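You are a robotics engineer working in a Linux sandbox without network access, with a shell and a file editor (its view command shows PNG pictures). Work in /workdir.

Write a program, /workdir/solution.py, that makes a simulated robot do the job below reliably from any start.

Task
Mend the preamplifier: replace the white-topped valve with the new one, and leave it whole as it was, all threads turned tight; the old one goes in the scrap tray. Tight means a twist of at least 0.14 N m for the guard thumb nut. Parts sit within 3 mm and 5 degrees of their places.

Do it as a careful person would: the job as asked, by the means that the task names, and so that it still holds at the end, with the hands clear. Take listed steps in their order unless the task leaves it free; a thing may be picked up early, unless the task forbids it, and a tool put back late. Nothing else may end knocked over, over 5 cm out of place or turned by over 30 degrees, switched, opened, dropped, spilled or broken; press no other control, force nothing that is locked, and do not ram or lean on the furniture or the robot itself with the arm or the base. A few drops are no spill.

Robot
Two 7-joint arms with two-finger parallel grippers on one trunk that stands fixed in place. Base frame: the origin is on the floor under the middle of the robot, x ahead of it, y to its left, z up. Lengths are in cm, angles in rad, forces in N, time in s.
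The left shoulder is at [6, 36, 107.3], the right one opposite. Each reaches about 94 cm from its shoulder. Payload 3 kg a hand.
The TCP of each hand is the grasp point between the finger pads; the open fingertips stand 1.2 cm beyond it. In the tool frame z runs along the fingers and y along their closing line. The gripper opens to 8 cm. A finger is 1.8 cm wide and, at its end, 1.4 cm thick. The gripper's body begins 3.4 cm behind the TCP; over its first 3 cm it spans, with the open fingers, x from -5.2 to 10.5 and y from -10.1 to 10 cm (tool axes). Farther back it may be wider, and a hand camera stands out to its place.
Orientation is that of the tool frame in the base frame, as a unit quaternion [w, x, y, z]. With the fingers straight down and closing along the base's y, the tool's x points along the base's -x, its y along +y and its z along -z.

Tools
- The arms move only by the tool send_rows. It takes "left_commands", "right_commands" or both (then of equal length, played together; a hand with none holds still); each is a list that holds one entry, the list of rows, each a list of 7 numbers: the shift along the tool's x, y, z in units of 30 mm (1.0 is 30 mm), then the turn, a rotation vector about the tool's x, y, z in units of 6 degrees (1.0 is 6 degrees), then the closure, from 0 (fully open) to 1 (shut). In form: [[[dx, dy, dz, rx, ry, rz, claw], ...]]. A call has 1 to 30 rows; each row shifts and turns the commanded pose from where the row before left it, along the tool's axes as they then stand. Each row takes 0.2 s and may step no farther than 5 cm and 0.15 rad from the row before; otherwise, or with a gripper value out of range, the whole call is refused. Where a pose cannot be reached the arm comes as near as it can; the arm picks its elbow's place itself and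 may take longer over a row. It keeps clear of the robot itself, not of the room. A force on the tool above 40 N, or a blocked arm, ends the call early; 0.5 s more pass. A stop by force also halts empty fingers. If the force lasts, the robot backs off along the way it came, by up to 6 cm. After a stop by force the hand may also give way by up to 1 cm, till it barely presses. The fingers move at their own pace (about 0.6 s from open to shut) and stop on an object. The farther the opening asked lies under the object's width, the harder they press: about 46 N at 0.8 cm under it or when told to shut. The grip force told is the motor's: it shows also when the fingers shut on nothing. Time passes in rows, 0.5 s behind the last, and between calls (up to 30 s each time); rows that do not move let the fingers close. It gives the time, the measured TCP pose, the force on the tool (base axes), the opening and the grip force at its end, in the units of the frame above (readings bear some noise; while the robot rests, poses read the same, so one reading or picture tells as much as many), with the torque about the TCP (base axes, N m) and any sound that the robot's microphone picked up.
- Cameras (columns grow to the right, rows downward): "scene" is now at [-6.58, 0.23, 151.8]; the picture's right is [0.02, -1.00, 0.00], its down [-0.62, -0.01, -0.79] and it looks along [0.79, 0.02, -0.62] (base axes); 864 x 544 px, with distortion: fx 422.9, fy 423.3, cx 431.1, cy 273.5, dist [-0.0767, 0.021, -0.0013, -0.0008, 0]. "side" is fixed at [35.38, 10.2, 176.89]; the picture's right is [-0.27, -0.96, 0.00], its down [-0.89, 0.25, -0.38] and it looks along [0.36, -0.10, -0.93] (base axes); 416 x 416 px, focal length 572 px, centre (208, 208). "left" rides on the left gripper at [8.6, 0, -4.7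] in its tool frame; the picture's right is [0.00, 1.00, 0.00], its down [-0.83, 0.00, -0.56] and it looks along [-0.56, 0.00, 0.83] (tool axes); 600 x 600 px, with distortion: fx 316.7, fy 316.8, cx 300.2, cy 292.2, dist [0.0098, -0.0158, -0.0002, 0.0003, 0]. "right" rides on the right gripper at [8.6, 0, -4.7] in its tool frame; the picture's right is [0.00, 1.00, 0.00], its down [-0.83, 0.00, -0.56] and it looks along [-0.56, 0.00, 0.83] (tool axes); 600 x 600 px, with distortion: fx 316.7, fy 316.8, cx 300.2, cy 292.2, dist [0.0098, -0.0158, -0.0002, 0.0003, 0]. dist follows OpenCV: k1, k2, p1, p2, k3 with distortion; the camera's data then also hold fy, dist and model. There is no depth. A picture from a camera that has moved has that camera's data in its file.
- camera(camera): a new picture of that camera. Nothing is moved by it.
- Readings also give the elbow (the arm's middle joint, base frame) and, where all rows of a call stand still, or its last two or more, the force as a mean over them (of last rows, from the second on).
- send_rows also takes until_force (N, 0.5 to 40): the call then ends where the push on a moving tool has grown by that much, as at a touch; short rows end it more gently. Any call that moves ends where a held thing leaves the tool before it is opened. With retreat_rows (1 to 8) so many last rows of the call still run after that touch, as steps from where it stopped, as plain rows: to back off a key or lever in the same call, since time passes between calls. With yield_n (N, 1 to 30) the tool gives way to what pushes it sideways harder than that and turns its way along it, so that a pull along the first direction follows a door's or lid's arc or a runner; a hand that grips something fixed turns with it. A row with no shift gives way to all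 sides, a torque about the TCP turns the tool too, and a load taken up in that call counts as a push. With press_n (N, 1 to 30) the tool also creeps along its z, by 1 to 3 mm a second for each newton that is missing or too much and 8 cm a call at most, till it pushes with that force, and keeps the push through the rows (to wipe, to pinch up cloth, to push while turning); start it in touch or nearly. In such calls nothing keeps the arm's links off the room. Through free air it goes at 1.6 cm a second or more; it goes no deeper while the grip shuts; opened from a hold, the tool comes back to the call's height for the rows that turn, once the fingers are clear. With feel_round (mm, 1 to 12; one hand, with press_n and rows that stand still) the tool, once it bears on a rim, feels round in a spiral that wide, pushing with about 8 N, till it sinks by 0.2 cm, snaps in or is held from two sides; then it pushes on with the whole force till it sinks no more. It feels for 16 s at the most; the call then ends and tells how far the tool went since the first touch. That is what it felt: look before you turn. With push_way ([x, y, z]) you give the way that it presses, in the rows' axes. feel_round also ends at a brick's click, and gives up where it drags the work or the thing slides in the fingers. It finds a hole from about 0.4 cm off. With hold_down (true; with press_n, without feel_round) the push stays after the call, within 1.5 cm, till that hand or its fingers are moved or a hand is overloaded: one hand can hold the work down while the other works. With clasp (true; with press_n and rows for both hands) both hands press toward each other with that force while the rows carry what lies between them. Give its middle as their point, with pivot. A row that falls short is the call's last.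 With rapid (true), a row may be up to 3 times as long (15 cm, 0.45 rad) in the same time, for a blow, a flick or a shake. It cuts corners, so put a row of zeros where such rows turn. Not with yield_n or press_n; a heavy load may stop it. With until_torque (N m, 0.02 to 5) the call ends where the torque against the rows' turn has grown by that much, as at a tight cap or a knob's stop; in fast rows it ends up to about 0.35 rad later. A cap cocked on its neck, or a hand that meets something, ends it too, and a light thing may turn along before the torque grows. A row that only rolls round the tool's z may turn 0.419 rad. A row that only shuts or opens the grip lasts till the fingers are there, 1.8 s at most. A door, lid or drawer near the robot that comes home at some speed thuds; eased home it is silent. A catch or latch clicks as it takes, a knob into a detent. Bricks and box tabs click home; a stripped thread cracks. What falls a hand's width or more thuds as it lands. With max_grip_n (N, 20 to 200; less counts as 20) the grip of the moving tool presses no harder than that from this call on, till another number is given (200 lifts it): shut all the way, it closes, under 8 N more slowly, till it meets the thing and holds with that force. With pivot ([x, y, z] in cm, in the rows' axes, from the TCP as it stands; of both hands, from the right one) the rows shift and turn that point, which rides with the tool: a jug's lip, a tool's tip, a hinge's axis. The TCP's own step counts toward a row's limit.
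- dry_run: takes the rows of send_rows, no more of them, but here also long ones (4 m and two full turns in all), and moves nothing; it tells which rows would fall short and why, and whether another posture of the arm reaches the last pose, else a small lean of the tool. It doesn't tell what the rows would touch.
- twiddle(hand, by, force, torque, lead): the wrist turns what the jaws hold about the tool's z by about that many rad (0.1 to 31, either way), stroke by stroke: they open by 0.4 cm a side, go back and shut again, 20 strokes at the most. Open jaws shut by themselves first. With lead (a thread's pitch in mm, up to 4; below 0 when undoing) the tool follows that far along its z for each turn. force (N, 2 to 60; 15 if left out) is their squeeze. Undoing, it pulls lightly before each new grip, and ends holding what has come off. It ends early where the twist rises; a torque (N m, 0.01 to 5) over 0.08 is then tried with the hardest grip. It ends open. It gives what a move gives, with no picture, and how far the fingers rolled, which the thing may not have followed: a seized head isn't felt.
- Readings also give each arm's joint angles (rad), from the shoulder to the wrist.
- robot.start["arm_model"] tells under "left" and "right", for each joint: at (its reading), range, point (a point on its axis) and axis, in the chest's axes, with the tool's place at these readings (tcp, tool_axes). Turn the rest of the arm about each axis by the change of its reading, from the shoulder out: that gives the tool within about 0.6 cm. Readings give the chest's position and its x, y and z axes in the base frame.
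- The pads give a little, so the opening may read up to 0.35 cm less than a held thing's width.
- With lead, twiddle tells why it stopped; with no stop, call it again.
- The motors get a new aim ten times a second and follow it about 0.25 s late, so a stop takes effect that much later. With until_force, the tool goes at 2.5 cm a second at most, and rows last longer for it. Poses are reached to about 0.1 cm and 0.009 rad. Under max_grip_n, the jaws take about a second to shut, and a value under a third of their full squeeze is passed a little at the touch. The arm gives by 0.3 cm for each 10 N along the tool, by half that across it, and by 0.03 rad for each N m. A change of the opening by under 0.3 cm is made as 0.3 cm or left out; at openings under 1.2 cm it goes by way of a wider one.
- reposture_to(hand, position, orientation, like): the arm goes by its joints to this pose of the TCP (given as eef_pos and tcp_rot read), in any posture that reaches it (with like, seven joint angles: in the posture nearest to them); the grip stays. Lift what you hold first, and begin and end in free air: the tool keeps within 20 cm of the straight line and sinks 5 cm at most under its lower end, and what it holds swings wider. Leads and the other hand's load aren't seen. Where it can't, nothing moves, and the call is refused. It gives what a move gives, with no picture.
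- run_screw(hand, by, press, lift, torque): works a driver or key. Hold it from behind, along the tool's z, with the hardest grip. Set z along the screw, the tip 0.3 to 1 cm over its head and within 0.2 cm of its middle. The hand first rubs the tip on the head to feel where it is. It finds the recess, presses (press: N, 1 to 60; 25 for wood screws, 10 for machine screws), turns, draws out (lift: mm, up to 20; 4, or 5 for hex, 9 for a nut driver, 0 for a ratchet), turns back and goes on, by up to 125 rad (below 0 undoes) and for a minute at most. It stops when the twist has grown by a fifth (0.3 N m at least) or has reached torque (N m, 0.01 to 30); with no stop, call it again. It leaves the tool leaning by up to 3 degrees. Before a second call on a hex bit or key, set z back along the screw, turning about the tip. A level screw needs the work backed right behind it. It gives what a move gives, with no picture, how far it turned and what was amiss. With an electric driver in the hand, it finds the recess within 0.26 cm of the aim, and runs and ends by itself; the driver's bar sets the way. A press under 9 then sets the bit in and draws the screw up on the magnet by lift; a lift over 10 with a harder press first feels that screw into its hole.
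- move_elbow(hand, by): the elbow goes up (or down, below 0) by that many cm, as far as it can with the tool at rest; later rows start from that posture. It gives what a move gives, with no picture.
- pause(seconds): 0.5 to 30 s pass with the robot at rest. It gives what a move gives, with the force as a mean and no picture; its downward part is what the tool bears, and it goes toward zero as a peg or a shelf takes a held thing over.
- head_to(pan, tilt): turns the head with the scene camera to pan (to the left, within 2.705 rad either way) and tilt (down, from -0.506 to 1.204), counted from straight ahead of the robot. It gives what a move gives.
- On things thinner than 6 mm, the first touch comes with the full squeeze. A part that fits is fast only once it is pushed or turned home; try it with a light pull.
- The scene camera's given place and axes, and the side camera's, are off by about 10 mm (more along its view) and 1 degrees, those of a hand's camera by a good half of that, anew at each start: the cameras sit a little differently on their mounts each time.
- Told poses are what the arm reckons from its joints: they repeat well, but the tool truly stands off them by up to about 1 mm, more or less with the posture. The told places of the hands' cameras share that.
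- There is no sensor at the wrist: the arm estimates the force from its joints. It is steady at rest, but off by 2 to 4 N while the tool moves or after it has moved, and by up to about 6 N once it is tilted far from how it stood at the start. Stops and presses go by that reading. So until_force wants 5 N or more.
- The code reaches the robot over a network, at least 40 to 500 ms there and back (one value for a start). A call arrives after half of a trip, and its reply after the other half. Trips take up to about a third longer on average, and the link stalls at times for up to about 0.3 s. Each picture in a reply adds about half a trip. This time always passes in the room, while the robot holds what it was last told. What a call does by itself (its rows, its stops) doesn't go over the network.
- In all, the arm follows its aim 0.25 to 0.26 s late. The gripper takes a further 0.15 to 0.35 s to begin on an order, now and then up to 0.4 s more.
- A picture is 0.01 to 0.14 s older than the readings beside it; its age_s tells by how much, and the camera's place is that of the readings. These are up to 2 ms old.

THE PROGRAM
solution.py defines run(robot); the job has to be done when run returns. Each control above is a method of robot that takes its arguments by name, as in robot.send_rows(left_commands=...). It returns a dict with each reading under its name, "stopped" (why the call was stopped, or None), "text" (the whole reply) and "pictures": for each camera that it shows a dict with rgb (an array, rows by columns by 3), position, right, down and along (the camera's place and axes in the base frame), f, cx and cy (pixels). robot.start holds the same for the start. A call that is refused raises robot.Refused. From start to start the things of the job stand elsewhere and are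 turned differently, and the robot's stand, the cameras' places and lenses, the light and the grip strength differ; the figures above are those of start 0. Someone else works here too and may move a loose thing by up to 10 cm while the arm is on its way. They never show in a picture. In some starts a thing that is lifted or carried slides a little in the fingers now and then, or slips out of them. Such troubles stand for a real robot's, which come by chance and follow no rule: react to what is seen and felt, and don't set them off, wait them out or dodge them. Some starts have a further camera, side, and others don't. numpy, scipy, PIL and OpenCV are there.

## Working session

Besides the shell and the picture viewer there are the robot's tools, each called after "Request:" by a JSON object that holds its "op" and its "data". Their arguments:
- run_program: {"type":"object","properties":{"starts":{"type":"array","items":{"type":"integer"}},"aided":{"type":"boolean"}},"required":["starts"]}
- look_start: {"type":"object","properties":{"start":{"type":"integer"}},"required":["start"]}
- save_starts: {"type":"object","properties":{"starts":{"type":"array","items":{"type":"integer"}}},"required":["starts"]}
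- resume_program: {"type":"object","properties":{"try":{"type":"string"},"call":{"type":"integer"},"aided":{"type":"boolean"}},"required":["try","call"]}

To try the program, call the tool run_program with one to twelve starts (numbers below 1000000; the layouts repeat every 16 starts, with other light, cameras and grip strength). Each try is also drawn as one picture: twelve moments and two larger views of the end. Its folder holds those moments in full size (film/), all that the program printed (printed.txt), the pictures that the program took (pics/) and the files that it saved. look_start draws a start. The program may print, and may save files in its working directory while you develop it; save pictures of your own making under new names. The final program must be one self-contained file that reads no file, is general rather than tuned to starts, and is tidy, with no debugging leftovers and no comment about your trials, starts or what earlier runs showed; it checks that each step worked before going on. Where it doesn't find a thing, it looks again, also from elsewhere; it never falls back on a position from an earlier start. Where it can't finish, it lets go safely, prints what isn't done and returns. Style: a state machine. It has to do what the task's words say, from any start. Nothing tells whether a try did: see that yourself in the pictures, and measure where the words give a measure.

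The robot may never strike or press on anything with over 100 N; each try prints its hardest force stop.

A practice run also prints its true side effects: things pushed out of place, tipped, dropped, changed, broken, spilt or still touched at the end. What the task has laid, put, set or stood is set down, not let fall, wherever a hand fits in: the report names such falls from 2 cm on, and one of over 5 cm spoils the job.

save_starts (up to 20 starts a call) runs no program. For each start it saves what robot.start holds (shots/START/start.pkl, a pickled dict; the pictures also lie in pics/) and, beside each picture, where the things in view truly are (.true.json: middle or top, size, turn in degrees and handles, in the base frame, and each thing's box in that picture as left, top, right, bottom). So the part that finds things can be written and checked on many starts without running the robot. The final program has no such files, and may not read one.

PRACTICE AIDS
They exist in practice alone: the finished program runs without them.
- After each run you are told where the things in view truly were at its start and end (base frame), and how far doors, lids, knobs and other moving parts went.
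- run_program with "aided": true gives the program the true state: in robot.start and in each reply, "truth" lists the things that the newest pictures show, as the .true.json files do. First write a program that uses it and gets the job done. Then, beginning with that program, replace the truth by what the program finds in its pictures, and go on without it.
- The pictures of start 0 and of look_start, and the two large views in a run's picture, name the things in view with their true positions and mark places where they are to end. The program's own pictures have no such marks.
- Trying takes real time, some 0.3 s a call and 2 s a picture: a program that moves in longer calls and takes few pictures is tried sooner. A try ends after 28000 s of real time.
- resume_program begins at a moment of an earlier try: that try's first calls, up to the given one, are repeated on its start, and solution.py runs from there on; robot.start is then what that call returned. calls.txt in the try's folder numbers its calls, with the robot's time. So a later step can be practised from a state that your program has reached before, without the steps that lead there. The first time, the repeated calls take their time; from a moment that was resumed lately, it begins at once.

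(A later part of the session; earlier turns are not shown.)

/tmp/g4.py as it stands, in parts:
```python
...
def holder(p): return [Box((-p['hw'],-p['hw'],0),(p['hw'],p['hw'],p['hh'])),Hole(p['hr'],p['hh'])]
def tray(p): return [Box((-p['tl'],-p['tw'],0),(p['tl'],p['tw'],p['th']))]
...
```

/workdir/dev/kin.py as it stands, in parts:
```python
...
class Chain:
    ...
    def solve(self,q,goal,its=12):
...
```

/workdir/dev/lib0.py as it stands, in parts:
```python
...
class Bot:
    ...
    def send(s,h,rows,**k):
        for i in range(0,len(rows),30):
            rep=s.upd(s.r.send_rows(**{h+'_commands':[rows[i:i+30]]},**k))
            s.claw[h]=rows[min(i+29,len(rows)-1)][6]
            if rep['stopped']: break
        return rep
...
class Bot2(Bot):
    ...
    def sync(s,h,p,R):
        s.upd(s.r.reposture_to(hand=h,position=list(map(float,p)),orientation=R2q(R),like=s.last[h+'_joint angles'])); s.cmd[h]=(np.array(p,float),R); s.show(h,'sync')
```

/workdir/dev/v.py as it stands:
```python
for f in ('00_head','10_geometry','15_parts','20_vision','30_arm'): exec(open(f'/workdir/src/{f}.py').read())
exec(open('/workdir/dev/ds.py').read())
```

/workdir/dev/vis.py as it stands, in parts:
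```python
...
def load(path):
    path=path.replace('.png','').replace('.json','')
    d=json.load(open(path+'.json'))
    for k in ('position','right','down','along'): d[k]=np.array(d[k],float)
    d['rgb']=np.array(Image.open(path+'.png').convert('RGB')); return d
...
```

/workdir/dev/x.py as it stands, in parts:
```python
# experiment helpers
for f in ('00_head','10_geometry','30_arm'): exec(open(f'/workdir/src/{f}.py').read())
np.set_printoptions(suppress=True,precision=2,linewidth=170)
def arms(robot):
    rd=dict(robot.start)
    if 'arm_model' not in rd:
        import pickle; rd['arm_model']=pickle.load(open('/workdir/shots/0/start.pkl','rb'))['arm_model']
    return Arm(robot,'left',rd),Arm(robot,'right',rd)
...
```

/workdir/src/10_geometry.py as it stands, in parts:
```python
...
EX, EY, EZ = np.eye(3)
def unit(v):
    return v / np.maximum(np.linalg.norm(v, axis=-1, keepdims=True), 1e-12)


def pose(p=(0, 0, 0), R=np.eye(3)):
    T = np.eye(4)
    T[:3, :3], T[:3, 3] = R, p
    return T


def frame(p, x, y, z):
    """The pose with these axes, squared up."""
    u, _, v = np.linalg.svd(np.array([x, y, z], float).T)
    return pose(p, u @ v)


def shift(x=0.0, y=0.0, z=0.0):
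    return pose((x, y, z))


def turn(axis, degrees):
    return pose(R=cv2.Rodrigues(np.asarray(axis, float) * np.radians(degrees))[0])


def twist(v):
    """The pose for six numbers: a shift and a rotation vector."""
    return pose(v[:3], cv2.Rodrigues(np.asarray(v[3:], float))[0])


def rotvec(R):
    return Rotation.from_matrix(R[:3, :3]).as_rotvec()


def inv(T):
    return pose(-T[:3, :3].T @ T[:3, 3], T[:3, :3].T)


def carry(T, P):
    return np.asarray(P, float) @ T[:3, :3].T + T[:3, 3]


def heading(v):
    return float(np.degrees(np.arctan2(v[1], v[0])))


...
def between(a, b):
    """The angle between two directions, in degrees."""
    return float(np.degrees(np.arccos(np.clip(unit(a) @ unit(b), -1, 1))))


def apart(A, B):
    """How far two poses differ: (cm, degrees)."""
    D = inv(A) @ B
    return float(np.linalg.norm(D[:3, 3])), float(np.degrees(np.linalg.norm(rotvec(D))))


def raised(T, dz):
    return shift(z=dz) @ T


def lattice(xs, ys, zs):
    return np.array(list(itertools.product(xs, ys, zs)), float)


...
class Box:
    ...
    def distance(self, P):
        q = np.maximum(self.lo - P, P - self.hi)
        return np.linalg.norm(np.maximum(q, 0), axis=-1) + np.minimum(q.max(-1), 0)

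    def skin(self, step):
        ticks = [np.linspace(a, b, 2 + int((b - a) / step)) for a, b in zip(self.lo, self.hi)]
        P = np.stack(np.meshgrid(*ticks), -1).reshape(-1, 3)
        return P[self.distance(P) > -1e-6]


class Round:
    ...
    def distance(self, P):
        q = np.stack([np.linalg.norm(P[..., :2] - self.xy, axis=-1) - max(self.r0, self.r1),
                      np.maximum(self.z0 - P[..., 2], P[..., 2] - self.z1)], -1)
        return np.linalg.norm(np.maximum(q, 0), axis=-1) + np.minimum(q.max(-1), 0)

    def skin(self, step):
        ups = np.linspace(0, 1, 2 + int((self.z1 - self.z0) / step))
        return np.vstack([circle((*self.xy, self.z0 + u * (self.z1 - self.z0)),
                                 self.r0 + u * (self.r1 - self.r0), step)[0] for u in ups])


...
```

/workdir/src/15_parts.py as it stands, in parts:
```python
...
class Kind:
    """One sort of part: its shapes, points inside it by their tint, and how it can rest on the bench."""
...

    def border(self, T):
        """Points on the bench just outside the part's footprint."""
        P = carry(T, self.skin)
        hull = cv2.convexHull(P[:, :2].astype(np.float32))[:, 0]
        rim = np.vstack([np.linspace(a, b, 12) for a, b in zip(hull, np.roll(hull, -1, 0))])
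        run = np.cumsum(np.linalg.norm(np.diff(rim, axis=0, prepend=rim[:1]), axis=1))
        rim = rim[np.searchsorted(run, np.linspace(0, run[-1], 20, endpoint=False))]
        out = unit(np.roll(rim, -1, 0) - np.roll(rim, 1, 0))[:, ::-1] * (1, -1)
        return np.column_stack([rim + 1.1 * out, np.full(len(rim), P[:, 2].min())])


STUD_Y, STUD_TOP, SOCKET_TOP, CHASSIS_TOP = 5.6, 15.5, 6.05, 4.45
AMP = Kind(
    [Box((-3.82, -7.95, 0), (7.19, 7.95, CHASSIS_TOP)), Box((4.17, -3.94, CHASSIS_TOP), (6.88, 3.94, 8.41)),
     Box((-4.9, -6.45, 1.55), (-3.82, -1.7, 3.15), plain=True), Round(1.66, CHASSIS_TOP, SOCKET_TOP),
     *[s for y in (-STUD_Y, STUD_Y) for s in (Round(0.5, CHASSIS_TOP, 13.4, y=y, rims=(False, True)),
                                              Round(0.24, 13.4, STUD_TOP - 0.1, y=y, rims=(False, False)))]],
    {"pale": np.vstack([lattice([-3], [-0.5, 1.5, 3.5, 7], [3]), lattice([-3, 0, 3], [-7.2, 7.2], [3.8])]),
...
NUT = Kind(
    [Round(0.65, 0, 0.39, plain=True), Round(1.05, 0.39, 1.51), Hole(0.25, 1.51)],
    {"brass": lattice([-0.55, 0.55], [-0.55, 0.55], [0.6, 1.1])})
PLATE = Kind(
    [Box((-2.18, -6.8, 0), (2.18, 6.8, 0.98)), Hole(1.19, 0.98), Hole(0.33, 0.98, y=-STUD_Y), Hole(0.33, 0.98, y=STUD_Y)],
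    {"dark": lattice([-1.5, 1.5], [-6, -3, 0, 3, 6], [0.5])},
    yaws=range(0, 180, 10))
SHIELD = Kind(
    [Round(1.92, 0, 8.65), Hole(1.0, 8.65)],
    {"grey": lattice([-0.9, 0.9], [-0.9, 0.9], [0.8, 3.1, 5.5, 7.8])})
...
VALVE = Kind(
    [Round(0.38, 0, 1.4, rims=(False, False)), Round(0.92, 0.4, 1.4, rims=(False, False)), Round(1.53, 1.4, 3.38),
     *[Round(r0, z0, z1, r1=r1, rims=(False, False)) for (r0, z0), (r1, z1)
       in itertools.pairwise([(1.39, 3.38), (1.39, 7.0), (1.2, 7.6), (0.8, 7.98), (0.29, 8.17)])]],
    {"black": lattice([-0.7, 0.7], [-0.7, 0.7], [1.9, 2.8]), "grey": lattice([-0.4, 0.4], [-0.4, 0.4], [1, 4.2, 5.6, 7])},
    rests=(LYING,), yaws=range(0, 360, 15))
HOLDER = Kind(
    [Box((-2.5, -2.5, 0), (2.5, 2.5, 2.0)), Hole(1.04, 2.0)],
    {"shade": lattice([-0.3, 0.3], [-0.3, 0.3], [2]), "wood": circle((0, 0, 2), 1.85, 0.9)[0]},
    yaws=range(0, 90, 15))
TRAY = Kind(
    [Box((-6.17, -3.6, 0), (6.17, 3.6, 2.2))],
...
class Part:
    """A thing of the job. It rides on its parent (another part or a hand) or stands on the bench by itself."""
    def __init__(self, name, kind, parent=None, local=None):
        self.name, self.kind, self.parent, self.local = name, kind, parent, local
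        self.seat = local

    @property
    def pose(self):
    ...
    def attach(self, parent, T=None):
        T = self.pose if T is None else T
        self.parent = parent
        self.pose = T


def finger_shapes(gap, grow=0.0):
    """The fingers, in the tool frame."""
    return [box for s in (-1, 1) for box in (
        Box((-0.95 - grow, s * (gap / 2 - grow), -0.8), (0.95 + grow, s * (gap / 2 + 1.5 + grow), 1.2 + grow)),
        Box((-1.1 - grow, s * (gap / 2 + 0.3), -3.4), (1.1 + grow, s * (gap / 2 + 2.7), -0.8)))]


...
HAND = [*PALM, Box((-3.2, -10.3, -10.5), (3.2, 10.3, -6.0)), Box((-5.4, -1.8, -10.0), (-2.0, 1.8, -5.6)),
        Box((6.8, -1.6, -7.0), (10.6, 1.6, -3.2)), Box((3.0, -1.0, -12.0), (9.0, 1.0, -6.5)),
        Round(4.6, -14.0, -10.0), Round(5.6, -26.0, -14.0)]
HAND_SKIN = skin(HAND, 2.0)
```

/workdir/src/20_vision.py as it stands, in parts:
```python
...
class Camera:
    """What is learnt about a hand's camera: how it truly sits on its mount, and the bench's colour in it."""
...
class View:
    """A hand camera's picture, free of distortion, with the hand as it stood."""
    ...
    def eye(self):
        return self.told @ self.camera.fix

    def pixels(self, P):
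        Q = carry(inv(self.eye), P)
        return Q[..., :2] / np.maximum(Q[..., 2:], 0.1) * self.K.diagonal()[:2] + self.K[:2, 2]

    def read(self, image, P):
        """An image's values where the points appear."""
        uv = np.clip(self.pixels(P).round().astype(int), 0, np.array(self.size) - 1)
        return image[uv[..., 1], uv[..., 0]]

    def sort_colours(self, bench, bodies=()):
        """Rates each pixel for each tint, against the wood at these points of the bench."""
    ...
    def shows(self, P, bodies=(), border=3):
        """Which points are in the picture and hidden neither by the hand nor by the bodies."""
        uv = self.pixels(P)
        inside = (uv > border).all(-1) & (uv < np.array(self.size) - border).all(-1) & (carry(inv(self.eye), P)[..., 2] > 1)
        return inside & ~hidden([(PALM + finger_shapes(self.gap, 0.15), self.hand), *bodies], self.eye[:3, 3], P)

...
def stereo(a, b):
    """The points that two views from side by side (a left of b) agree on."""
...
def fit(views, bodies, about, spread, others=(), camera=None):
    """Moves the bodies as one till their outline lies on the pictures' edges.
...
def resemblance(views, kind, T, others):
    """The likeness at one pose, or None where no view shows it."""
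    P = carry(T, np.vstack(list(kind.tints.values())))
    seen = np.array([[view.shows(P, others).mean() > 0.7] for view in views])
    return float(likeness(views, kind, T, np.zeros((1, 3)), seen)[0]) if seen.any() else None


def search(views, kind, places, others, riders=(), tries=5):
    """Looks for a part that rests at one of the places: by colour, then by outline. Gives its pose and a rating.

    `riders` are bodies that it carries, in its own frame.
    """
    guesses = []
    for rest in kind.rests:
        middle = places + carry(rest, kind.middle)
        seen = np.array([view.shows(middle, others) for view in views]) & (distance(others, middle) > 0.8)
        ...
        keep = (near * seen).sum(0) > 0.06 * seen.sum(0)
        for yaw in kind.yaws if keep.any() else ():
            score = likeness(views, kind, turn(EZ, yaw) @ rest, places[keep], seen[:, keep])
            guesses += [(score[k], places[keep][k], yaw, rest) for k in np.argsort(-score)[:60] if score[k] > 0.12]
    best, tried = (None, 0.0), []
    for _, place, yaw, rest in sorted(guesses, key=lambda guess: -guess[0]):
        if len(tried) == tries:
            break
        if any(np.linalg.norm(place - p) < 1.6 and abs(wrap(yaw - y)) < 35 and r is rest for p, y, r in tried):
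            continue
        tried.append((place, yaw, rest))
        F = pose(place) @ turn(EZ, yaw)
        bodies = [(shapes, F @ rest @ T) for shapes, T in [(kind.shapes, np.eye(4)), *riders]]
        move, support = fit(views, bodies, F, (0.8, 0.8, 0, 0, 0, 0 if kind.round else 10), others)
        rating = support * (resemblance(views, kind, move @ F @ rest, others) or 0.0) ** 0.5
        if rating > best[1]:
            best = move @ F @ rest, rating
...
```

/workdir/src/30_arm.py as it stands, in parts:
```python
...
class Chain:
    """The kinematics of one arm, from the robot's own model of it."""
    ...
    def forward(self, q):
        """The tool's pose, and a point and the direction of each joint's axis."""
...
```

```bash
cd /workdir; sed -i 's/abs(wrap(yaw - y)) < 35/abs(wrap(yaw - y)) < 25/; s/riders=(), tries=5/riders=(), tries=7/' src/20_vision.py; python - <<'E'
exec(open('/workdir/dev/v.py').read())
import pickle
s=pickle.load(open('/workdir/shots/0/start.pkl','rb'))
for h in('left','right'):
    m=s['arm_model'][h]; print({k:np.array(v) for k,v in m.items()})
c=Chain(s['arm_model']['left'],frame(s['chest position'],*s['chest axes']))
for q4 in np.arange(0,1.3,.1):
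    q=c.rest.copy(); q[3]=q4; T,P,A=c.forward(q); print(round(q4,2),np.linalg.norm(P[5]-P[1]).round(2),end='; ')
for n in range(16):
    s=pickle.load(open(f'/workdir/shots/{n}/start.pkl','rb')); print(n,s['left_eef_pos'],s['right_eef_pos'],s['chest position'],s['left_joint angles'],s['left_finger_gap'],list(s['pictures']))
E
grep -l feel_round runs/*/calls.txt; grep -h twiddle runs/00[345]*/calls.txt | sort -u | head; grep -h -A3 -i "twid" runs/00[45]*/printed.txt | cut -c1-400 | head -20
```

```text
{'at': array([ 0.03, -0.09, -0.01,  2.04, -0.  ,  1.19,  0.02]), 'range': array([[-2.86,  2.86],
       [-1.73,  1.73],
       [-2.86,  2.86],
       [ 0.1 ,  3.04],
       [-2.86,  2.86],
       [-0.58,  3.12],
       [-3.65,  2.08]]), 'point': array([[ 6.  , 36.  ,  0.  ],
       [ 6.  , 36.  ,  0.  ],
       [ 3.26, 36.08, 31.48],
       [11.47, 35.9 , 32.2 ],
       [50.2 , 35.03, 25.68],
       [50.2 , 35.03, 25.68],
       [58.99, 34.84, 14.98]]), 'axis': array([[ 0.  ,  0.  , -1.  ],
       [ 0.03,  1.  ,  0.  ],
       [ 0.09, -0.  , -1.  ],
       [ 0.02,  1.  , -0.  ],
       [-0.93,  0.02,  0.37],
       [ 0.02,  1.  ,  0.  ],
       [ 0.  , -0.  ,  1.  ]]), 'slides': array([False, False, False, False, False, False, False]), 'tcp': array([58.98, 34.84,  4.98]), 'tool_axes': array([[-1.,  0.,  0.],
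       [ 0.,  1.,  0.],
       [-0.,  0., -1.]])}
{'at': array([ 0.22, -0.18,  0.1 ,  2.04,  0.02,  1.28,  0.31]), 'range': array([[-2.86,  2.86],
       [-1.73,  1.73],
       [-2.86,  2.86],
       [ 0.1 ,  3.04],
       [-2.86,  2.86],
       [-0.58,  3.12],
       [-3.65,  2.08]]), 'point': array([[  6.  , -36.  ,   0.  ],
       [  6.  , -36.  ,   0.  ],
       [  0.48, -37.25,  31.09],
       [  8.18, -34.69,  32.56],
       [ 45.39, -22.5 ,  29.48],
       [ 45.39, -22.5 ,  29.48],
       [ 53.75, -19.81,  18.76]]), 'axis': array([[ 0.  ,  0.  ,  1.  ],
       [-0.22,  0.98,  0.  ],
       [-0.17, -0.04,  0.98],
       [-0.31,  0.95, -0.02],
       [ 0.91,  0.29, -0.29],
       [-0.31,  0.95, -0.  ],
       [-0.  , -0.  , -1.  ]]), 'slides': array([False, False, False, False, False, False, False]), 'tcp': array([ 53.73, -19.81,   8.76]), 'tool_axes': array([[-1.,  0.,  0.],
       [ 0.,  1., -0.],
       [-0., -0., -1.]])}
0.0 70.01; 0.1 70.75; 0.2 71.31; 0.3 71.7; 0.4 71.91; 0.5 71.94; 0.6 71.79; 0.7 71.46; 0.8 70.96; 0.9 70.28; 1.0 69.43; 1.1 68.4; 1.2 67.21; 0 [58.99, 34.84, 112.26] [53.74, -19.84, 116.05] [0.02, -0.01, 107.31] [0.03, -0.087, -0.007, 2.037, -0.002, 1.194, 0.023] 8.01 ['scene', 'right', 'left', 'side']
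1 [51.0, 35.43, 121.15] [56.35, -4.89, 114.4] [-0.0, -0.0, 107.3] [0.045, -0.347, -0.028, 2.079, -0.009, 1.41, 0.021] 8.02 ['scene', 'right', 'left', 'side']
2 [48.89, 18.96, 115.93] [54.75, -16.1, 111.64] [-0.01, -0.01, 107.31] [0.197, -0.314, 0.159, 2.176, 0.051, 1.278, 0.333] 8.0 ['scene', 'right', 'left', 'side']
3 [54.91, 40.93, 115.97] [64.92, -21.36, 118.86] [0.01, -0.01, 107.3] [-0.063, -0.218, -0.033, 2.084, -0.009, 1.276, -0.094] 8.0 ['scene', 'right', 'left', 'side']
4 [56.4, 29.63, 114.6] [61.04, -25.82, 111.6] [-0.0, 0.0, 107.3] [0.066, -0.164, 0.056, 2.061, 0.01, 1.244, 0.117] 7.99 ['scene', 'right', 'left', 'side']
5 [55.01, 30.34, 111.74] [53.42, -17.08, 121.53] [0.02, 0.0, 107.31] [0.03, -0.195, 0.08, 2.168, 0.017, 1.168, 0.101] 7.99 ['scene', 'right', 'left', 'side']
6 [59.19, 27.16, 113.94] [63.29, -14.06, 113.33] [0.01, -0.01, 107.3] [0.072, -0.068, 0.091, 1.97, 0.007, 1.237, 0.159] 8.0 ['scene', 'right', 'left', 'side']
7 [54.31, 27.01, 115.69] [49.88, -14.17, 122.2] [-0.0, 0.01, 107.3] [0.091, -0.218, 0.086, 2.091, 0.019, 1.269, 0.168] 8.02 ['scene', 'right', 'left', 'side']
8 [48.73, 30.88, 117.37] [56.82, -18.57, 116.41] [-0.01, 0.01, 107.29] [0.044, -0.41, 0.063, 2.231, 0.026, 1.321, 0.096] 8.0 ['scene', 'right', 'left', 'side']
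9 [51.26, 23.88, 115.82] [52.53, -19.56, 117.33] [-0.01, 0.02, 107.31] [0.103, -0.291, 0.141, 2.157, 0.044, 1.272, 0.225] 7.99 ['scene', 'right', 'left', 'side']
10 [56.31, 34.37, 117.4] [62.91, -24.47, 114.15] [0.01, -0.02, 107.3] [0.075, -0.185, -0.04, 2.014, -0.009, 1.312, 0.038] 8.0 ['scene', 'right', 'left', 'side']
11 [57.68, 39.23, 117.34] [65.35, -18.63, 119.84] [0.01, 0.02, 107.3] [-0.054, -0.141, -0.007, 1.967, -0.002, 1.316, -0.061] 8.01 ['scene', 'right', 'left', 'side']
12 [49.92, 29.07, 120.87] [67.03, -14.53, 114.55] [0.0, 0.01, 107.29] [0.049, -0.367, 0.091, 2.101, 0.033, 1.405, 0.127] 8.0 ['scene', 'right', 'left', 'side']
13 [58.13, 30.97, 116.34] [68.51, -10.81, 113.37] [0.01, 0.01, 107.28] [0.042, -0.12, 0.051, 1.97, 0.009, 1.293, 0.091] 8.01 ['scene', 'right', 'left', 'side']
14 [61.88, 24.42, 118.34] [58.53, -15.45, 115.16] [0.02, -0.02, 107.3] [0.12, 0.023, 0.086, 1.751, -0.002, 1.368, 0.206] 8.0 ['scene', 'right', 'left', 'side']
15 [56.84, 24.25, 113.2] [50.34, -17.2, 120.16] [-0.0, 0.03, 107.31] [0.112, -0.117, 0.11, 2.046, 0.014, 1.213, 0.216] 7.99 ['scene', 'right', 'left', 'side']
10 76.6 s twiddle
12 112.4 s twiddle
14 146.8 s twiddle
16 181.2 s twiddle
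19 215.4 s twiddle
34 306.2 s twiddle
36 381.2 s twiddle
38 413.1 s twiddle
8 40.7 s twiddle
[twiddle] t=215.4 p=[71.14 15.64 96.99] rv=[-0.1  0.1 89.8] F=[2.8, -0.9, 1.0] M=[0.07, 0.3, -0.2] gap=1.97 gf=18.3 q=[0.456, 0.511, -0.183, 1.623, 0.106, 1.018, 1.81] stop=it has come off its thread and is still held
    ['fingers rolled: -7.854', 'strokes: 4', 'stopped: it has come off its thread and is still held']
    T guard thumb nut [71.1, 15.6, 96.2] -18.0 0
    T guard thumb nut [71.1, 4.4, 95.1] -90.0 0
--
[twiddle] t=306.2 p=[71.1   4.39 96.03] rv=[-0.2  0.1 80.1] F=[0.8, -1.5, 0.3] M=[0.12, 0.18, -0.07] gap=3.24 gf=0.0 q=[0.595, 0.66, -0.192, 1.407, 0.136, 1.086, 1.777] stop=None
    ['fingers rolled: -17.104', 'strokes: 6']
    T guard thumb nut [66.5, -2.0, 80.7] -18.0 0
    T guard thumb nut [71.1, 4.4, 95.4] 170.0 0
[twiddle] t=381.2 p=[71.09  4.37 96.26] rv=[ 0.1 -0.1 80.5] F=[1.3, -3.0, -0.6] M=[0.32, 0.27, -0.15] gap=3.24 gf=0.1 q=[0.583, 0.658, -0.173, 1.4, 0.113, 1.094, 1.799] stop=None
    ['fingers rolled: -15.708', 'strokes: 6']
    T guard thumb nut [66.5, -2.0, 80.7] -18.0 0
    T guard thumb nut [71.1, 4.4, 95.6] -12.0 0
[twiddle] t=413.1 p=[71.11  4.44 96.77] rv=[ 0.1  0.2 80.2] F=[1.3, -2.9, 0.0] M=[0.27, 0.36, -0.29] gap=2.05 gf=17.1 q=[0.576, 0.653, -0.166, 1.395, 0.115, 1.107, 1.791] stop=it has come off its thread and is still held
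    ['fingers rolled: -6.283', 'strokes: 3', 'stopped: it has come off its thread and is still held']
    T guard thumb nut [66.5, -2.0, 80.7] -18.0 0
    T guard thumb nut [71.1, 4.4, 96.1] -13.0 0
```

```bash
cd /workdir; cp src/30_arm.py dev/arm_old.py; sed -i "s#for f in ('00_head','10_geometry','30_arm'): exec(open(f'/workdir/src/{f}.py').read())#for f in ('src/00_head','src/10_geometry','dev/arm_old'): exec(open(f'/workdir/{f}.py').read())#" dev/x.py
python - <<'E'
s=open('/workdir/src/10_geometry.py').read()
s=s.replace('''    T = np.eye(4)
    T[:3, :3], T[:3, 3] = R, p
    return T
''','''    T = np.zeros((*np.broadcast_shapes(np.shape(p)[:-1], np.shape(R)[:-2]), 4, 4))
    T[..., :3, :3], T[..., :3, 3], T[..., 3, 3] = R, p, 1
    return T


def rotation(v):
    """The matrices for rotation vectors."""
    return Rotation.from_rotvec(np.reshape(v, (-1, 3))).as_matrix().reshape(*np.shape(v), 3)
''')
s=s.replace("pose(R=cv2.Rodrigues(np.asarray(axis, float) * np.radians(degrees))[0])","pose(R=rotation(axis * np.radians(degrees)))")
s=s.replace("pose(v[:3], cv2.Rodrigues(np.asarray(v[3:], float))[0])","pose(v[..., :3], rotation(v[..., 3:]))")
open('/workdir/src/10_geometry.py','w').write(s)
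E
cat > src/30_arm.py <<'E'
# ---------------------------------------------------------------- the arms

DOWN = pose(R=np.diag([-1.0, 1.0, -1.0]))
MOUNT = frame((8.6, 0, -4.7), (0, 1, 0), (-0.83, 0, -0.56), (-0.56, 0, 0.83))
TOUCH = 6.0


class Trouble(Exception):
    """A step did not work out."""


def swing(A, B):
    """The turn from A to B, split into a tilt of the tool's axis and a spin about it."""
    a, b = A[:3, 2], B[..., :3, 2]
    tilt = unit(np.cross(a, b)) * np.arccos(np.clip(b @ a, -1, 1))[..., None]
    tipped = rotation(tilt) @ A[:3, :3]
    return tilt, np.arctan2(*[(B[..., :3, 0] * tipped[..., k]).sum(-1) for k in (1, 0)])


def path(A, B, via=(), laps=0, cm=3.5, degrees=7.0):
    """Poses in small steps from A (left out) to B. A via point is a place and the share of the turn made there."""
    tilt, spin = swing(A, B)
    spin += 2 * np.pi * laps
    angle, legs = np.degrees(np.hypot(np.linalg.norm(tilt), spin)), []
    for (p, s), (q, t) in itertools.pairwise([(A[:3, 3], 0), *via, (B[:3, 3], 1)]):
        n = int(max(1, np.ceil(np.linalg.norm(q - p) / cm), np.ceil((t - s) * angle / degrees)))
        u = np.r_[np.arange(1, n + 1) / n, 1][:, None]
        share = s + (t - s) * u
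        legs.append(pose(p + (q - p) * u, rotation(share * tilt) @ A[:3, :3] @ rotation(share * spin * EZ)))
    return legs


class Chain:
    """The kinematics of one arm, from the robot's own model of it; it works on many postures at once."""

    def __init__(self, model, chest):
        self.rest = np.array(model["at"])
        self.low, self.high = np.array(model["range"]).T
        self.points, self.axes = carry(chest, model["point"]), unit(np.array(model["axis"]) @ chest[:3, :3].T)
        self.tool = chest @ frame(model["tcp"], *model["tool_axes"])
        bent = np.tile(self.rest, (100, 1))
        bent[:, 3] = np.linspace(self.low[3], self.high[3], 100)
        self.low[3] = bent[np.linalg.norm(self.forward(bent)[1][:, 5] - self.points[0], axis=1).argmax(), 3] + 0.1

    def forward(self, q):
        """The tool's pose, and a point and the direction of each joint's axis."""
        turns, R, t = rotation(self.axes * (q - self.rest)[..., None]), np.eye(3), 0.0
        points, axes = np.empty((*q.shape, 3)), np.empty((*q.shape, 3))
        for k in range(7):
            points[:, k], axes[:, k] = R @ self.points[k] + t, R @ self.axes[k]
            R = R @ turns[:, k]
            t = points[:, k] - R @ self.points[k]
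        return pose(t, R) @ self.tool, points, axes

    def step(self, q, goals):
        """The postures near q at the goals, their room (rad) to the joints' ends, and points along the forearm."""
        for _ in range(4):
            T, points, axes = self.forward(q)
            miss = np.hstack([(goals[:, :3, 3] - T[:, :3, 3]) / 30, np.cross(T[:, :3, :3], goals[:, :3, :3], axis=1).sum(2) / 2])
            if np.abs(miss).max() < 2e-3:
                break
            J = np.concatenate([np.cross(axes, T[:, None, :3, 3] - points) / 30, axes], 2)
            change = (J @ np.linalg.solve(J.swapaxes(1, 2) @ J + 1e-4 * np.eye(6), miss[..., None]))[..., 0]
            q = np.clip(q + change / np.maximum(1, np.abs(change).max(1, keepdims=True) / 0.6), self.low, self.high)
        room = np.where(np.abs(miss).max(1) < 0.01, np.minimum(q - self.low, self.high - q).min(1), -1.0)
        return q, room, np.linspace(points[:, 3], points[:, 5], 4, axis=1)


class Arm:
    """One arm with its hand and camera."""

    def __init__(self, robot, name, readings):
        self.robot, self.name, self.readings, self.camera = robot, name, readings, Camera()
        self.chain = Chain(readings["arm_model"][name], frame(readings["chest position"], *readings["chest axes"]))
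        self.shoulder, self.side = self.chain.points[0], 1 if name == "left" else -1
        self.home = pose(self.shoulder + (42, 0, 11)) @ DOWN
        self.home_joints = self.chain.rest
        self.home_joints = self.trace(path(self.chain.tool, self.home)[0], self.chain.rest)[0]
        self.claw = 0.0 if self.gap > 7.8 else 1.0

    def reading(self, what):
        return np.array(self.readings[f"{self.name}_{what}"], float)

    @property
    def pose(self):
        w, x, y, z = self.reading("tcp_rot")
        return pose(self.reading("eef_pos"), Rotation.from_quat([x, y, z, w]).as_matrix())

    @property
    def gap(self):
        return float(self.reading("finger_gap"))

    @property
    def body(self):
        return HAND + finger_shapes(self.gap), self.pose

    def trace(self, poses, q):
        """The last posture on a way through the poses, the room at each, and the forearm at each."""
        q, rooms, forearms = q[None], [], []
        for T in poses:
            q, room, forearm = self.chain.step(q, T[None])
            rooms.append(room[0])
            forearms.append(forearm[0])
        return q[0], np.array(rooms), np.array(forearms)

    def reach(self, goals, lift):
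        """For each goal the joints' room there and `lift` above it, coming from home, and the forearm there."""
        above = raised(goals, lift)
        tilt, spin = swing(self.home, goals)
        spin = (spin + self.home_joints[6] - self.chain.low[6] + 0.28) % (2 * np.pi) - 0.28 + self.chain.low[6] - self.home_joints[6]
        q = np.tile(self.home_joints, (len(goals), 1))
        for u in np.arange(1, 9) / 8:
            q, room, _ = self.chain.step(q, pose(self.home[:3, 3] * (1 - u) + above[:, :3, 3] * u,
                                                 rotation(u * tilt) @ self.home[:3, :3] @ rotation(u * spin[:, None] * EZ)))
        q, below, forearm = self.chain.step(q, goals)
        return np.minimum(room, below), forearm

    def call(self, tool, **arguments):
        reply = getattr(self.robot, tool)(**arguments)
        self.readings.update(reply)
        return reply

    def picture(self):
        return View(self.call("camera", camera=self.name)["pictures"][self.name], self.camera, self.pose, self.gap)

    def play(self, poses, **options):
        """One row for each pose, from where the hand is. Tells why it stopped early, or None."""
        steps = [inv(A) @ B for A, B in itertools.pairwise([self.pose, *poses])]
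        rows = [[*(S[:3, 3] / 3).tolist(), *(np.degrees(rotvec(S)) / 6).tolist(), self.claw] for S in steps]
        for first in range(0, len(rows), 30):
            stopped = self.call("send_rows", **{f"{self.name}_commands": [rows[first:first + 30]]}, **options)["stopped"]
            if stopped:
                return stopped
        return None

    def move(self, goal, cm=2.0):
        """A straight move through free air."""
        stopped = self.play(path(self.pose, goal, cm=cm)[0])
        if stopped:
            raise Trouble(f"the {self.name} arm was stopped: {stopped}")

    def settle(self, goal):
        """A straight move, repeated for what is left of it."""
        for _ in range(3):
            far, angle = apart(self.pose, goal)
            if far < 0.035 and angle < 0.2:
                break
            self.move(goal)

    def feel(self, goal, cm=0.2):
        """A slow straight move that ends at a touch. Tells whether it was stopped."""
        return bool(self.play(path(self.pose, goal, cm=cm, degrees=2)[0], until_force=TOUCH))

    def creep(self, goal, cm=0.5):
        """A slow straight move that must not meet anything."""
        for _ in range(5):
            before = self.pose
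            if not self.feel(goal, cm) or apart(self.pose, goal)[0] < 0.15:
                return
            if apart(before, self.pose)[0] < 0.15:
                break
            cm = 0.2
        raise Trouble(f"the {self.name} hand met something on its way")

    def jaws(self, gap):
        self.claw = float(np.clip(1 - gap / 8.0, 0, 1))
        self.play([self.pose])


E
sed -i '/self.home_joints = self.chain.rest$/d' src/30_arm.py
cat > src/40_room.py <<'E'
# ---------------------------------------------------------------- the bench and the free air above it


def thin_out(P, size):
    """One point for each occupied cell, and how many fell in it."""
    _, cell, counts = np.unique(np.floor(P / size).astype(int) @ (1, 2000, 4000000), return_inverse=True, return_counts=True)
    return np.column_stack([np.bincount(cell, P[:, k]) for k in range(3)]) / counts[:, None], counts


def gaps(groups, poses, P):
    """For each pose, the least distance from the points to each group of shapes there (6 at the most)."""
    least = np.full((len(groups), len(poses)), 6.0)
    bounds = [(Q.min(0) - 3, Q.max(0) + 3) for Q in (carry(T, skin(shapes, 9)) for shapes, T in groups)]
    P = P.astype(np.float32)
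    for first in range(0, len(poses) if len(P) else 0, 40):
        T = poses[first:first + 40].astype(np.float32)
        near = P[((P > T[:, :3, 3].min(0) - 30) & (P < T[:, :3, 3].max(0) + 30)).all(1)]
        local = (near - T[:, None, :3, 3]) @ T[:, :3, :3]
        for row, body, (lo, hi) in zip(least, groups, bounds):
            which, point = np.nonzero(((local > lo) & (local < hi)).all(2))
            np.minimum.at(row, first + which, distance([body], local[which, point]))
    return least


class Room:
    """What stands where: the bench, the job's parts, and everything else as a cloud of points."""

    def __init__(self, arms, parts):
        self.arms, self.parts = arms, parts
        self.height, self.edge, self.wood, self.clutter = 0.0, None, np.zeros((0, 3)), np.zeros((0, 3))

    def known(self):
        return [part for part in self.parts if part.known]

    def load(self, arm):
        return next((part for part in self.parts if part.parent is arm), None)

    def bodies(self, but=(), eye=None):
        """All that may hide something from an arm's camera."""
        return [thing.body for thing in self.known() + [arm for arm in self.arms if arm.camera is not eye] if thing not in but]

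    def chart(self, pairs, views, height=None):
        """Learns the bench and what stands on it from stereo pairs; the views weed out points in thin air."""
        P, counts = thin_out(np.vstack([stereo(*pair) for pair in pairs]), 1.0)
        P = P[(counts > 2) & (P[:, 2] > 45) & (P[:, 2] < 130)]
        if len(P) < 500:
            raise Trouble("the bench is not in sight")
        if height is None:
            levels = np.arange(45, 115, 0.25)
            height = levels[np.argmax([(np.abs(P[:, 2] - z) < 0.6).sum() for z in levels])]
        self.height, flat = height, P[np.abs(P[:, 2] - height) < 1.0]
        cells = np.clip(flat[:, :2] / 2 + 100, 0, 199).astype(int)
        grid = np.zeros((200, 200), np.uint8)
        grid[cells[:, 0], cells[:, 1]] = 1
        grid = cv2.morphologyEx(grid, cv2.MORPH_OPEN, np.ones((3, 3), np.uint8))
        self.wood = flat[grid[cells[:, 0], cells[:, 1]] > 0] * (1, 1, 0) + (0, 0, height)
        if len(self.wood) < 100:
            raise Trouble("the bench is not in sight")
        self.edge = cv2.convexHull(self.wood[:, :2].astype(np.float32))[:, 0]
        P = P[P[:, 2] > height + 1.6]
        P = P[distance([part.body for part in self.known()], P) > 2.0]
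        for view in views:
            view.sort_colours(self.wood, [part.body for part in self.known()])
            bare = cv2.erode(view.tints["wood"], np.ones((7, 7), np.uint8))
            P = P[~(view.shows(P) & (view.read(bare, P) > 0.8))]
        self.clutter = P

    def inset(self, P):
        """How far inside the bench's edge the points lie."""
        inward = unit(np.roll(self.edge, -1, 0) - self.edge)[:, ::-1] * (-1, 1)
        return ((P[:, None, :2] - self.edge) * inward).sum(2).min(1)

    def places(self, step, margin=0.0):
        lo, hi = self.edge.min(0), self.edge.max(0)
        P = lattice(np.arange(lo[0], hi[0], step), np.arange(lo[1], hi[1], step), [self.height])
        return P[self.inset(P) > margin]

    def obstacles(self, arm, spare=()):
        skins = [carry(part.pose, part.kind.skin) for part in self.known() if part.parent is not arm and part not in spare]
        hands = [carry(other.pose, np.vstack([HAND_SKIN, skin(finger_shapes(other.gap), 1.0)]))
                 for other in self.arms if other is not arm and other not in spare]
        return np.vstack([self.clutter, *skins, *hands])

    def clearance(self, arm, poses, gap, load=None, spare=()):
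        """How far the hand, its fingers and its load (shapes, pose in the hand) keep from everything, at each pose."""
        groups = [(HAND, np.eye(4)), (finger_shapes(gap), np.eye(4))] + ([load] if load else [])
        least = gaps(groups, poses, self.obstacles(arm, spare))
        for row, (shapes, T) in zip(least, groups):
            lowest = (poses[:, 2, :3] @ carry(T, skin(shapes, 3)).T).min(1) + poses[:, 2, 3]
            np.minimum(row, lowest - self.height, out=row)
        return least

    def forearm_room(self, arm, forearms):
        P = self.obstacles(arm, self.arms)
        near = KDTree(P).query(forearms, distance_upper_bound=12)[0] if len(P) else np.inf
        return np.minimum(near, forearms[..., 2] - self.height).min(1) - 7.0

    def ease(self, arm, poses, gap, lift, spare=(), joint_room=0.45):
        """Rates poses that the hand comes down to from `lift` above: up to 3 where all is roomy, -inf where it can't."""
        poses, rating = np.array(poses), np.full(len(poses), -np.inf)
        near = np.flatnonzero(np.linalg.norm(poses[:, :3, 3] - 21 * poses[:, :3, 2] - arm.shoulder, axis=1) < 81)
        hand, fingers = self.clearance(arm, poses[near], gap, spare=spare) if len(near) else np.zeros((2, 0))
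        good = (hand > 0.45) & (fingers > 0.08)
        near, hand, fingers = near[good], hand[good], fingers[good]
        if len(near):
            if lift:
                hand = np.minimum(hand, self.clearance(arm, raised(poses[near], lift), gap, spare=spare)[0])
            room, forearms = arm.reach(poses[near], lift)
            good = (hand > 0.45) & (room > 0.13) & (self.forearm_room(arm, forearms) > 0.5)
            rating[near[good]] = (1.5 * np.minimum(hand / 2.5, 1) + 0.5 * np.minimum(fingers, 1) + np.minimum(room / joint_room, 1))[good]
        return rating

    def route(self, arm, goal, spare=()):
        """The shortest of many detours to the goal on which the arm stays clear of things and of its joints' ends."""
        start, load, q = arm.pose, self.load(arm), arm.reading("joint angles")
        load = load and (load.kind.shapes, load.local)
        ends = self.clearance(arm, np.array([start, goal]), arm.gap, load, spare)
        a, b, spin = start[:3, 3], goal[:3, 3], swing(start, goal)[1]
        laps = [n for n in (-1, 0, 1) if arm.chain.low[6] - 1.2 < q[6] + spin + 2 * np.pi * n < arm.chain.high[6] + 1.2]
        detours = [[]]
        for up, back in itertools.product((0, 3, 7, 12, 18, 26), (0, 5, 12, 22)):
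            high = [np.r_[p[:2] + back * unit(arm.shoulder[:2] - p[:2]), min(max(a[2], b[2]) + up, 126)] for p in (a, b)]
            detours += [[(high[0], 0), (high[1], 1)], [(high[0], 0), (high[0], 1), (high[1], 1)],
                        [(high[0], 0), (high[1], 0), (high[1], 1)], [((high[0] + high[1]) / 2, 0.5)]]
            if back:
                detours.append([(a + 4 * EZ, 0), (high[0], 0), (high[1], 1), (b + 4 * EZ, 1)])
        ways = sorted((path(start, goal, via, n) for via in detours for n in laps), key=lambda legs: sum(map(len, legs)))
        rooms = {}
        for wanted in (2.2, 1.0):
            for k, legs in enumerate(ways):
                poses = np.concatenate(legs)
                if k not in rooms:
                    rooms[k] = self.clearance(arm, poses, arm.gap, load, spare)
                needed = np.full(rooms[k].shape, wanted)
                for end, part in zip(ends.T, (slice(len(legs[0])), slice(-len(legs[-1]), None))):
                    needed[:, part] = np.minimum(needed[:, part], end[:, None] - 0.25)
                if (rooms[k] >= needed).all():
                    _, room, forearms = arm.trace(poses, q)
                    if room.min() > min(0.07, room[0] - 0.02) and room.min() >= 0 and self.forearm_room(arm, forearms).min() > 0:
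                        return poses
                    rooms[k][:] = -np.inf
        return None


E
cat > src/00_head.py <<'E'
import itertools

import cv2
import numpy as np
from scipy.spatial import KDTree
from scipy.spatial.transform import Rotation

E
python - <<'E'
s=open('/workdir/src/15_parts.py').read()
s=s.replace('''        self.seat = local

''','''        self.seat, self.lost = local, parent is None

    @property
    def known(self):
        return self.parent.known if isinstance(self.parent, Part) else not self.lost

''')
s=s.replace('''        self.parent = parent
        self.pose = T
''','''        self.parent, self.lost = parent, False
        self.pose = T
''')
open('/workdir/src/15_parts.py','w').write(s)
E
```

```text
(no output)
```

```bash
cd /workdir; python - <<'E'
s=open('/workdir/src/15_parts.py').read()
s=s.replace('''TRAY = Kind(''','''IN_HOLDER = shift(z=0.6)
FULL_HOLDER = Kind(
    HOLDER.shapes, {"grey": lattice([-0.5, 0.5], [-0.5, 0.5], [3, 4.5, 6, 7.5]), "black": lattice([-0.6, 0.6], [-0.6, 0.6], [2.6])},
    yaws=HOLDER.yaws)
TRAY = Kind(''')
open('/workdir/src/15_parts.py','w').write(s)
s=open('/workdir/src/20_vision.py').read()
s+='''def stripe(view, T, others):
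    """Where the white stripe is on a standing valve's base: degrees round its axis, and how squarely it was seen."""
    angles = np.radians(np.arange(0, 360, 1.5))
    out = np.stack([np.cos(angles), np.sin(angles), 0 * angles], 1)
    P = carry(T, 1.58 * out + np.linspace(1.8, 3.0, 7)[:, None, None] * EZ)
    facing = out @ T[:3, :3].T @ unit((view.eye[:3, 3] - T[:3, 3]) * (1, 1, 0))
    uv = view.pixels(P).astype(np.float32)
    light = np.median(np.log(cv2.remap(view.soft.mean(2), uv[..., 0], uv[..., 1], cv2.INTER_LINEAR) + 5), 0)
    ridge = (light - np.maximum(np.roll(light, 10), np.roll(light, -10))) * ((facing > 0.45) & view.shows(P, others).all(0))
    k = ridge.argmax()
    if ridge[k] < 0.25:
        return None, 0.0
    near = np.arange(-7, 8)
    weight = np.maximum(np.take(light, k + near, mode="wrap") - light[k] + 0.6 * ridge[k], 0)
    return 1.5 * (k + near @ weight / weight.sum()), facing[k]


'''
open('/workdir/src/20_vision.py','w').write(s)
E
cat > src/50_skills.py <<'E'
# ---------------------------------------------------------------- looking, taking and putting


class Grip(NamedTuple):
    """A way to hold a part: the hand's pose in the part's frame, and the width between the fingers."""
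    pose: np.ndarray
    width: float
    cost: float = 0.0

    @property
    def opening(self):
        return self.width + 1.8


class Socket(NamedTuple):
    """How a part goes home: the depth that it sinks, and points of it that have so much play on the way."""
    depth: float
    play: float
    keys: tuple = ((0, 0, 0),)


class Moved(Trouble):
    """Something is not where it was."""


def from_above(height, width, yaws=range(0, 360, 15), cost=0.0):
    return [Grip(shift(z=height) @ turn(EZ, yaw) @ DOWN, width, cost) for yaw in yaws]


def all_round(T, step=15):
    return [T @ turn(EZ, yaw) for yaw in range(0, 360, step)]


class Worker:
    """The two arms at the bench, with what they can do to any part."""

    def __init__(self, robot, parts):
        readings = dict(robot.start)
        self.arms = [Arm(robot, name, readings) for name in ("left", "right")]
        self.room = Room(self.arms, parts)
        self.grips, self.way_out = {}, None

    def other(self, arm):
        return self.arms[1 - self.arms.index(arm)]

    def nearest_arm(self, p):
        return min(self.arms, key=lambda arm: np.linalg.norm(arm.shoulder - p))

    def riders(self, part):
        return [rider for rider in self.room.parts if rider.parent is part]

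    # ------------------------------------------------------------ moving about

    def travel(self, arm, goal, alone=True):
        """Takes the hand to a pose through free air; with `alone`, the other hand makes room first."""
        if alone and apart(self.other(arm).pose, self.other(arm).home)[0] > 3:
            self.go_home(self.other(arm))
        poses = self.room.route(arm, goal)
        if poses is None and apart(arm.pose, arm.home)[0] > 3 and goal is not arm.home:
            self.go_home(arm)
            poses = self.room.route(arm, goal)
        if poses is None:
            raise Trouble(f"the {arm.name} arm has no free way")
        stopped = arm.play(poses)
        if stopped:
            raise Trouble(f"the {arm.name} arm was stopped: {stopped}")
        far, angle = apart(arm.pose, goal)
        if far > 1.0 or angle > 3:
            raise Trouble(f"the {arm.name} arm fell short by {far:.1f} cm and {angle:.0f} degrees")

    def go_home(self, arm):
        self.travel(arm, arm.home, alone=False)
        if not self.room.load(arm) and np.abs(arm.reading("joint angles") - arm.home_joints).max() > 0.5:
            x, y, z, w = Rotation.from_matrix(arm.home[:3, :3]).as_quat()
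            arm.call("reposture_to", hand=arm.name, position=arm.home[:3, 3].tolist(), orientation=[w, x, y, z],
                     like=arm.home_joints.tolist())

    def back_out(self):
        """Leaves a tight place by the way the hand came in."""
        if self.way_out:
            (arm, T), self.way_out = self.way_out, None
            arm.move(T, cm=1.0)

    # ------------------------------------------------------------ looking

    def look(self, arm):
        view = arm.picture()
        view.sort_colours(self.room.wood, self.room.bodies(eye=arm.camera))
        return view

    def gaze(self, arm, target, yaw, far=24.0, tilt=0.0, roll=0.0):
        """Looks at a point with the hand at about that yaw and tilt. Gives the view, or None if no pose will do."""
        outward, poses, costs = turn(EZ, heading(target - arm.shoulder)), [], []
        for more, farther, aside in itertools.product((0, 12, 24, 36), (0, 4, 9), (0, -20, 20)):
            lean = outward @ turn(EY, -tilt - more) @ turn(EX, roll) @ inv(outward)
            poses.append(pose(target) @ lean @ turn(EZ, yaw + aside) @ DOWN @ pose(-carry(MOUNT, (0, 0, far + farther))))
            costs.append(more / 40 + farther / 15 + abs(aside) / 40)
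        load = self.room.load(arm)
        rating = self.room.ease(arm, poses, arm.gap, 0, [self.other(arm)]) - costs
        clear = self.room.clearance(arm, np.array(poses), arm.gap, load and (load.kind.shapes, load.local), [self.other(arm)])
        rating[clear.min(0) < 1.5] = -np.inf
        if rating.max() == -np.inf:
            return None
        self.travel(arm, poses[rating.argmax()])
        return self.look(arm)

    def measure(self, views, part, spread=0.4, riders=()):
        """Fits a standing part to the views. Gives its pose and how much of its outline the views bear out."""
        group = [part, *riders]
        move, support = fit(views, [member.body for member in group], pose(part.middle),
                            (spread, spread, 0, 0, 0, 0 if part.kind.round else 8 * spread),
                            self.room.bodies(group, views[0].camera))
        return move @ part.pose, support

    def confirm(self, views, part, wanted=False):
        """Whether a part is still where it was; None if the views can't tell."""
        riders = self.riders(part)
        alike = resemblance(views, part.kind, part.pose, self.room.bodies([part, *riders], views[0].camera))
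        if alike is None and not wanted:
            return None
        T, support = self.measure(views, part, riders=riders)
        if support * (0.8 if alike is None else alike) ** 0.5 > 0.28:
            part.pose = T
            return True
        return None if not wanted and alike > 0.35 else False

    def seek(self, views, part, radius=None):
        """Searches the views for a part, within `radius` of where it was or all over the bench."""
        places, riders = self.room.places(0.5), self.riders(part)
        if radius:
            places = places[np.linalg.norm((places - part.middle)[:, :2], axis=1) < radius]
        T, rating = search(views, part.kind, places, self.room.bodies([part, *riders], views[0].camera),
                           [(rider.kind.shapes, rider.local) for rider in riders])
        part.lost = rating < 0.35
        if not part.lost:
            part.pose = T @ part.kind.nearest_likeness(T, part.local)
        return not part.lost

    def review(self, arm, wanted=None):
        """Takes a picture and brings all that it shows close by up to date."""
        view, moved = self.look(arm), []
        self.check_hold(arm, view)
        for part in self.room.known():
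            if part.parent is None and (part is wanted or np.linalg.norm(part.middle - view.eye[:3, 3]) < 35):
                before = part.middle
                if self.confirm([view], part, part is wanted) is False:
                    self.seek([view], part, 14)
                if part.lost or np.linalg.norm(part.middle - before) > 1.0:
                    moved.append(part.name)
        if moved:
            raise Moved(f"not where it was: the {', the '.join(moved)}")
        return view

    def take_stock(self, centre, views=()):
        """Looks the bench over till every loose part is accounted for."""
        loose, views = [part for part in self.room.parts if part.parent is None], list(views)
        for yaw in (0, 50, -50):
            for dy in (22, -22) if yaw or not views else ():
                lost = [part.middle for part in loose if part.lost and part.local is not None]
                target = centre + (0, dy, 0) if not (yaw and lost) else lost[0] * (1, 1, 0) + (0, dy / 4, self.room.height)
                arm = self.nearest_arm(target + (0, dy / 2, 0))
                views.append(self.gaze(arm, target, yaw * arm.side, 32, 10))
            views = [view for view in views if view]
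            for part in loose:
                if views and not part.lost and self.confirm(views, part) is False:
                    part.lost = True
            for part in loose:
                if views and part.lost and not (part.local is not None and self.seek(views, part, 18)):
                    self.seek(views, part)
            if not any(part.lost for part in loose):
                return
        raise Trouble(f"not to be found: the {', the '.join(part.name for part in loose if part.lost)}")

    def check_hold(self, arm, view=None):
        """Makes sure that the hand still has its load and, with a view, measures how that sits in the fingers."""
        part = self.room.load(arm)
        if part is None:
            return
        if arm.gap < self.grips[part].width - 0.7:
            part.attach(None)
            part.lost = True
            raise Moved(f"the {part.name} slipped out of the fingers")
        if view is not None:
            move, support = fit([view], [part.body], arm.pose, (0.25, 0, 0.25, 0, 3, 0), self.room.bodies([part], arm.camera))
            self.hold_fit(arm, part, move, support)

    def hold_fit(self, arm, part, move, support):
        pass

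    # ------------------------------------------------------------ taking

    def choose(self, part, grips, goals=(), arms=None, lifts=(4, 4), joint_room=0.45):
        """The best arm and grip to take a part with, such that it can be put at one of the goals; or None."""
        best = -np.inf, None
        for arm in arms or self.arms:
            spare, opening = [part, self.other(arm)], max(grip.opening for grip in grips)
            taking = self.room.ease(arm, [part.pose @ grip.pose for grip in grips], opening, lifts[0], spare, joint_room)
            usable = [grip for grip, rating in zip(grips, taking) if rating > -np.inf]
            taking = putting = taking[taking > -np.inf]
            if usable and len(goals):
                putting = self.room.ease(arm, [goal @ grip.pose for grip in usable for goal in goals], opening, lifts[1], spare)
                putting = putting.reshape(len(usable), -1).max(1)
            for grip, a, b in zip(usable, taking, putting):
                rating = min(a, b) + 0.3 * max(a, b) - grip.cost - 0.002 * sum(apart(arm.pose, part.pose @ grip.pose)) - 0.1 * (arm is not self.arms[0])
                best = max(best, (rating, (arm, grip)), key=lambda option: option[0])
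        return best[1]

    def reach_for(self, arm, part, grip, lift=4):
        """Brings the open fingers round a part."""
        arm.jaws(grip.opening)
        self.travel(arm, raised(part.pose @ grip.pose, lift))
        view = self.review(arm, part.parent or part)
        if part.parent:
            T, support = self.measure([view], part, 0.15)
            if support > 0.25:
                part.pose = T
        arm.settle(raised(part.pose @ grip.pose, lift))
        self.way_out = arm, arm.pose
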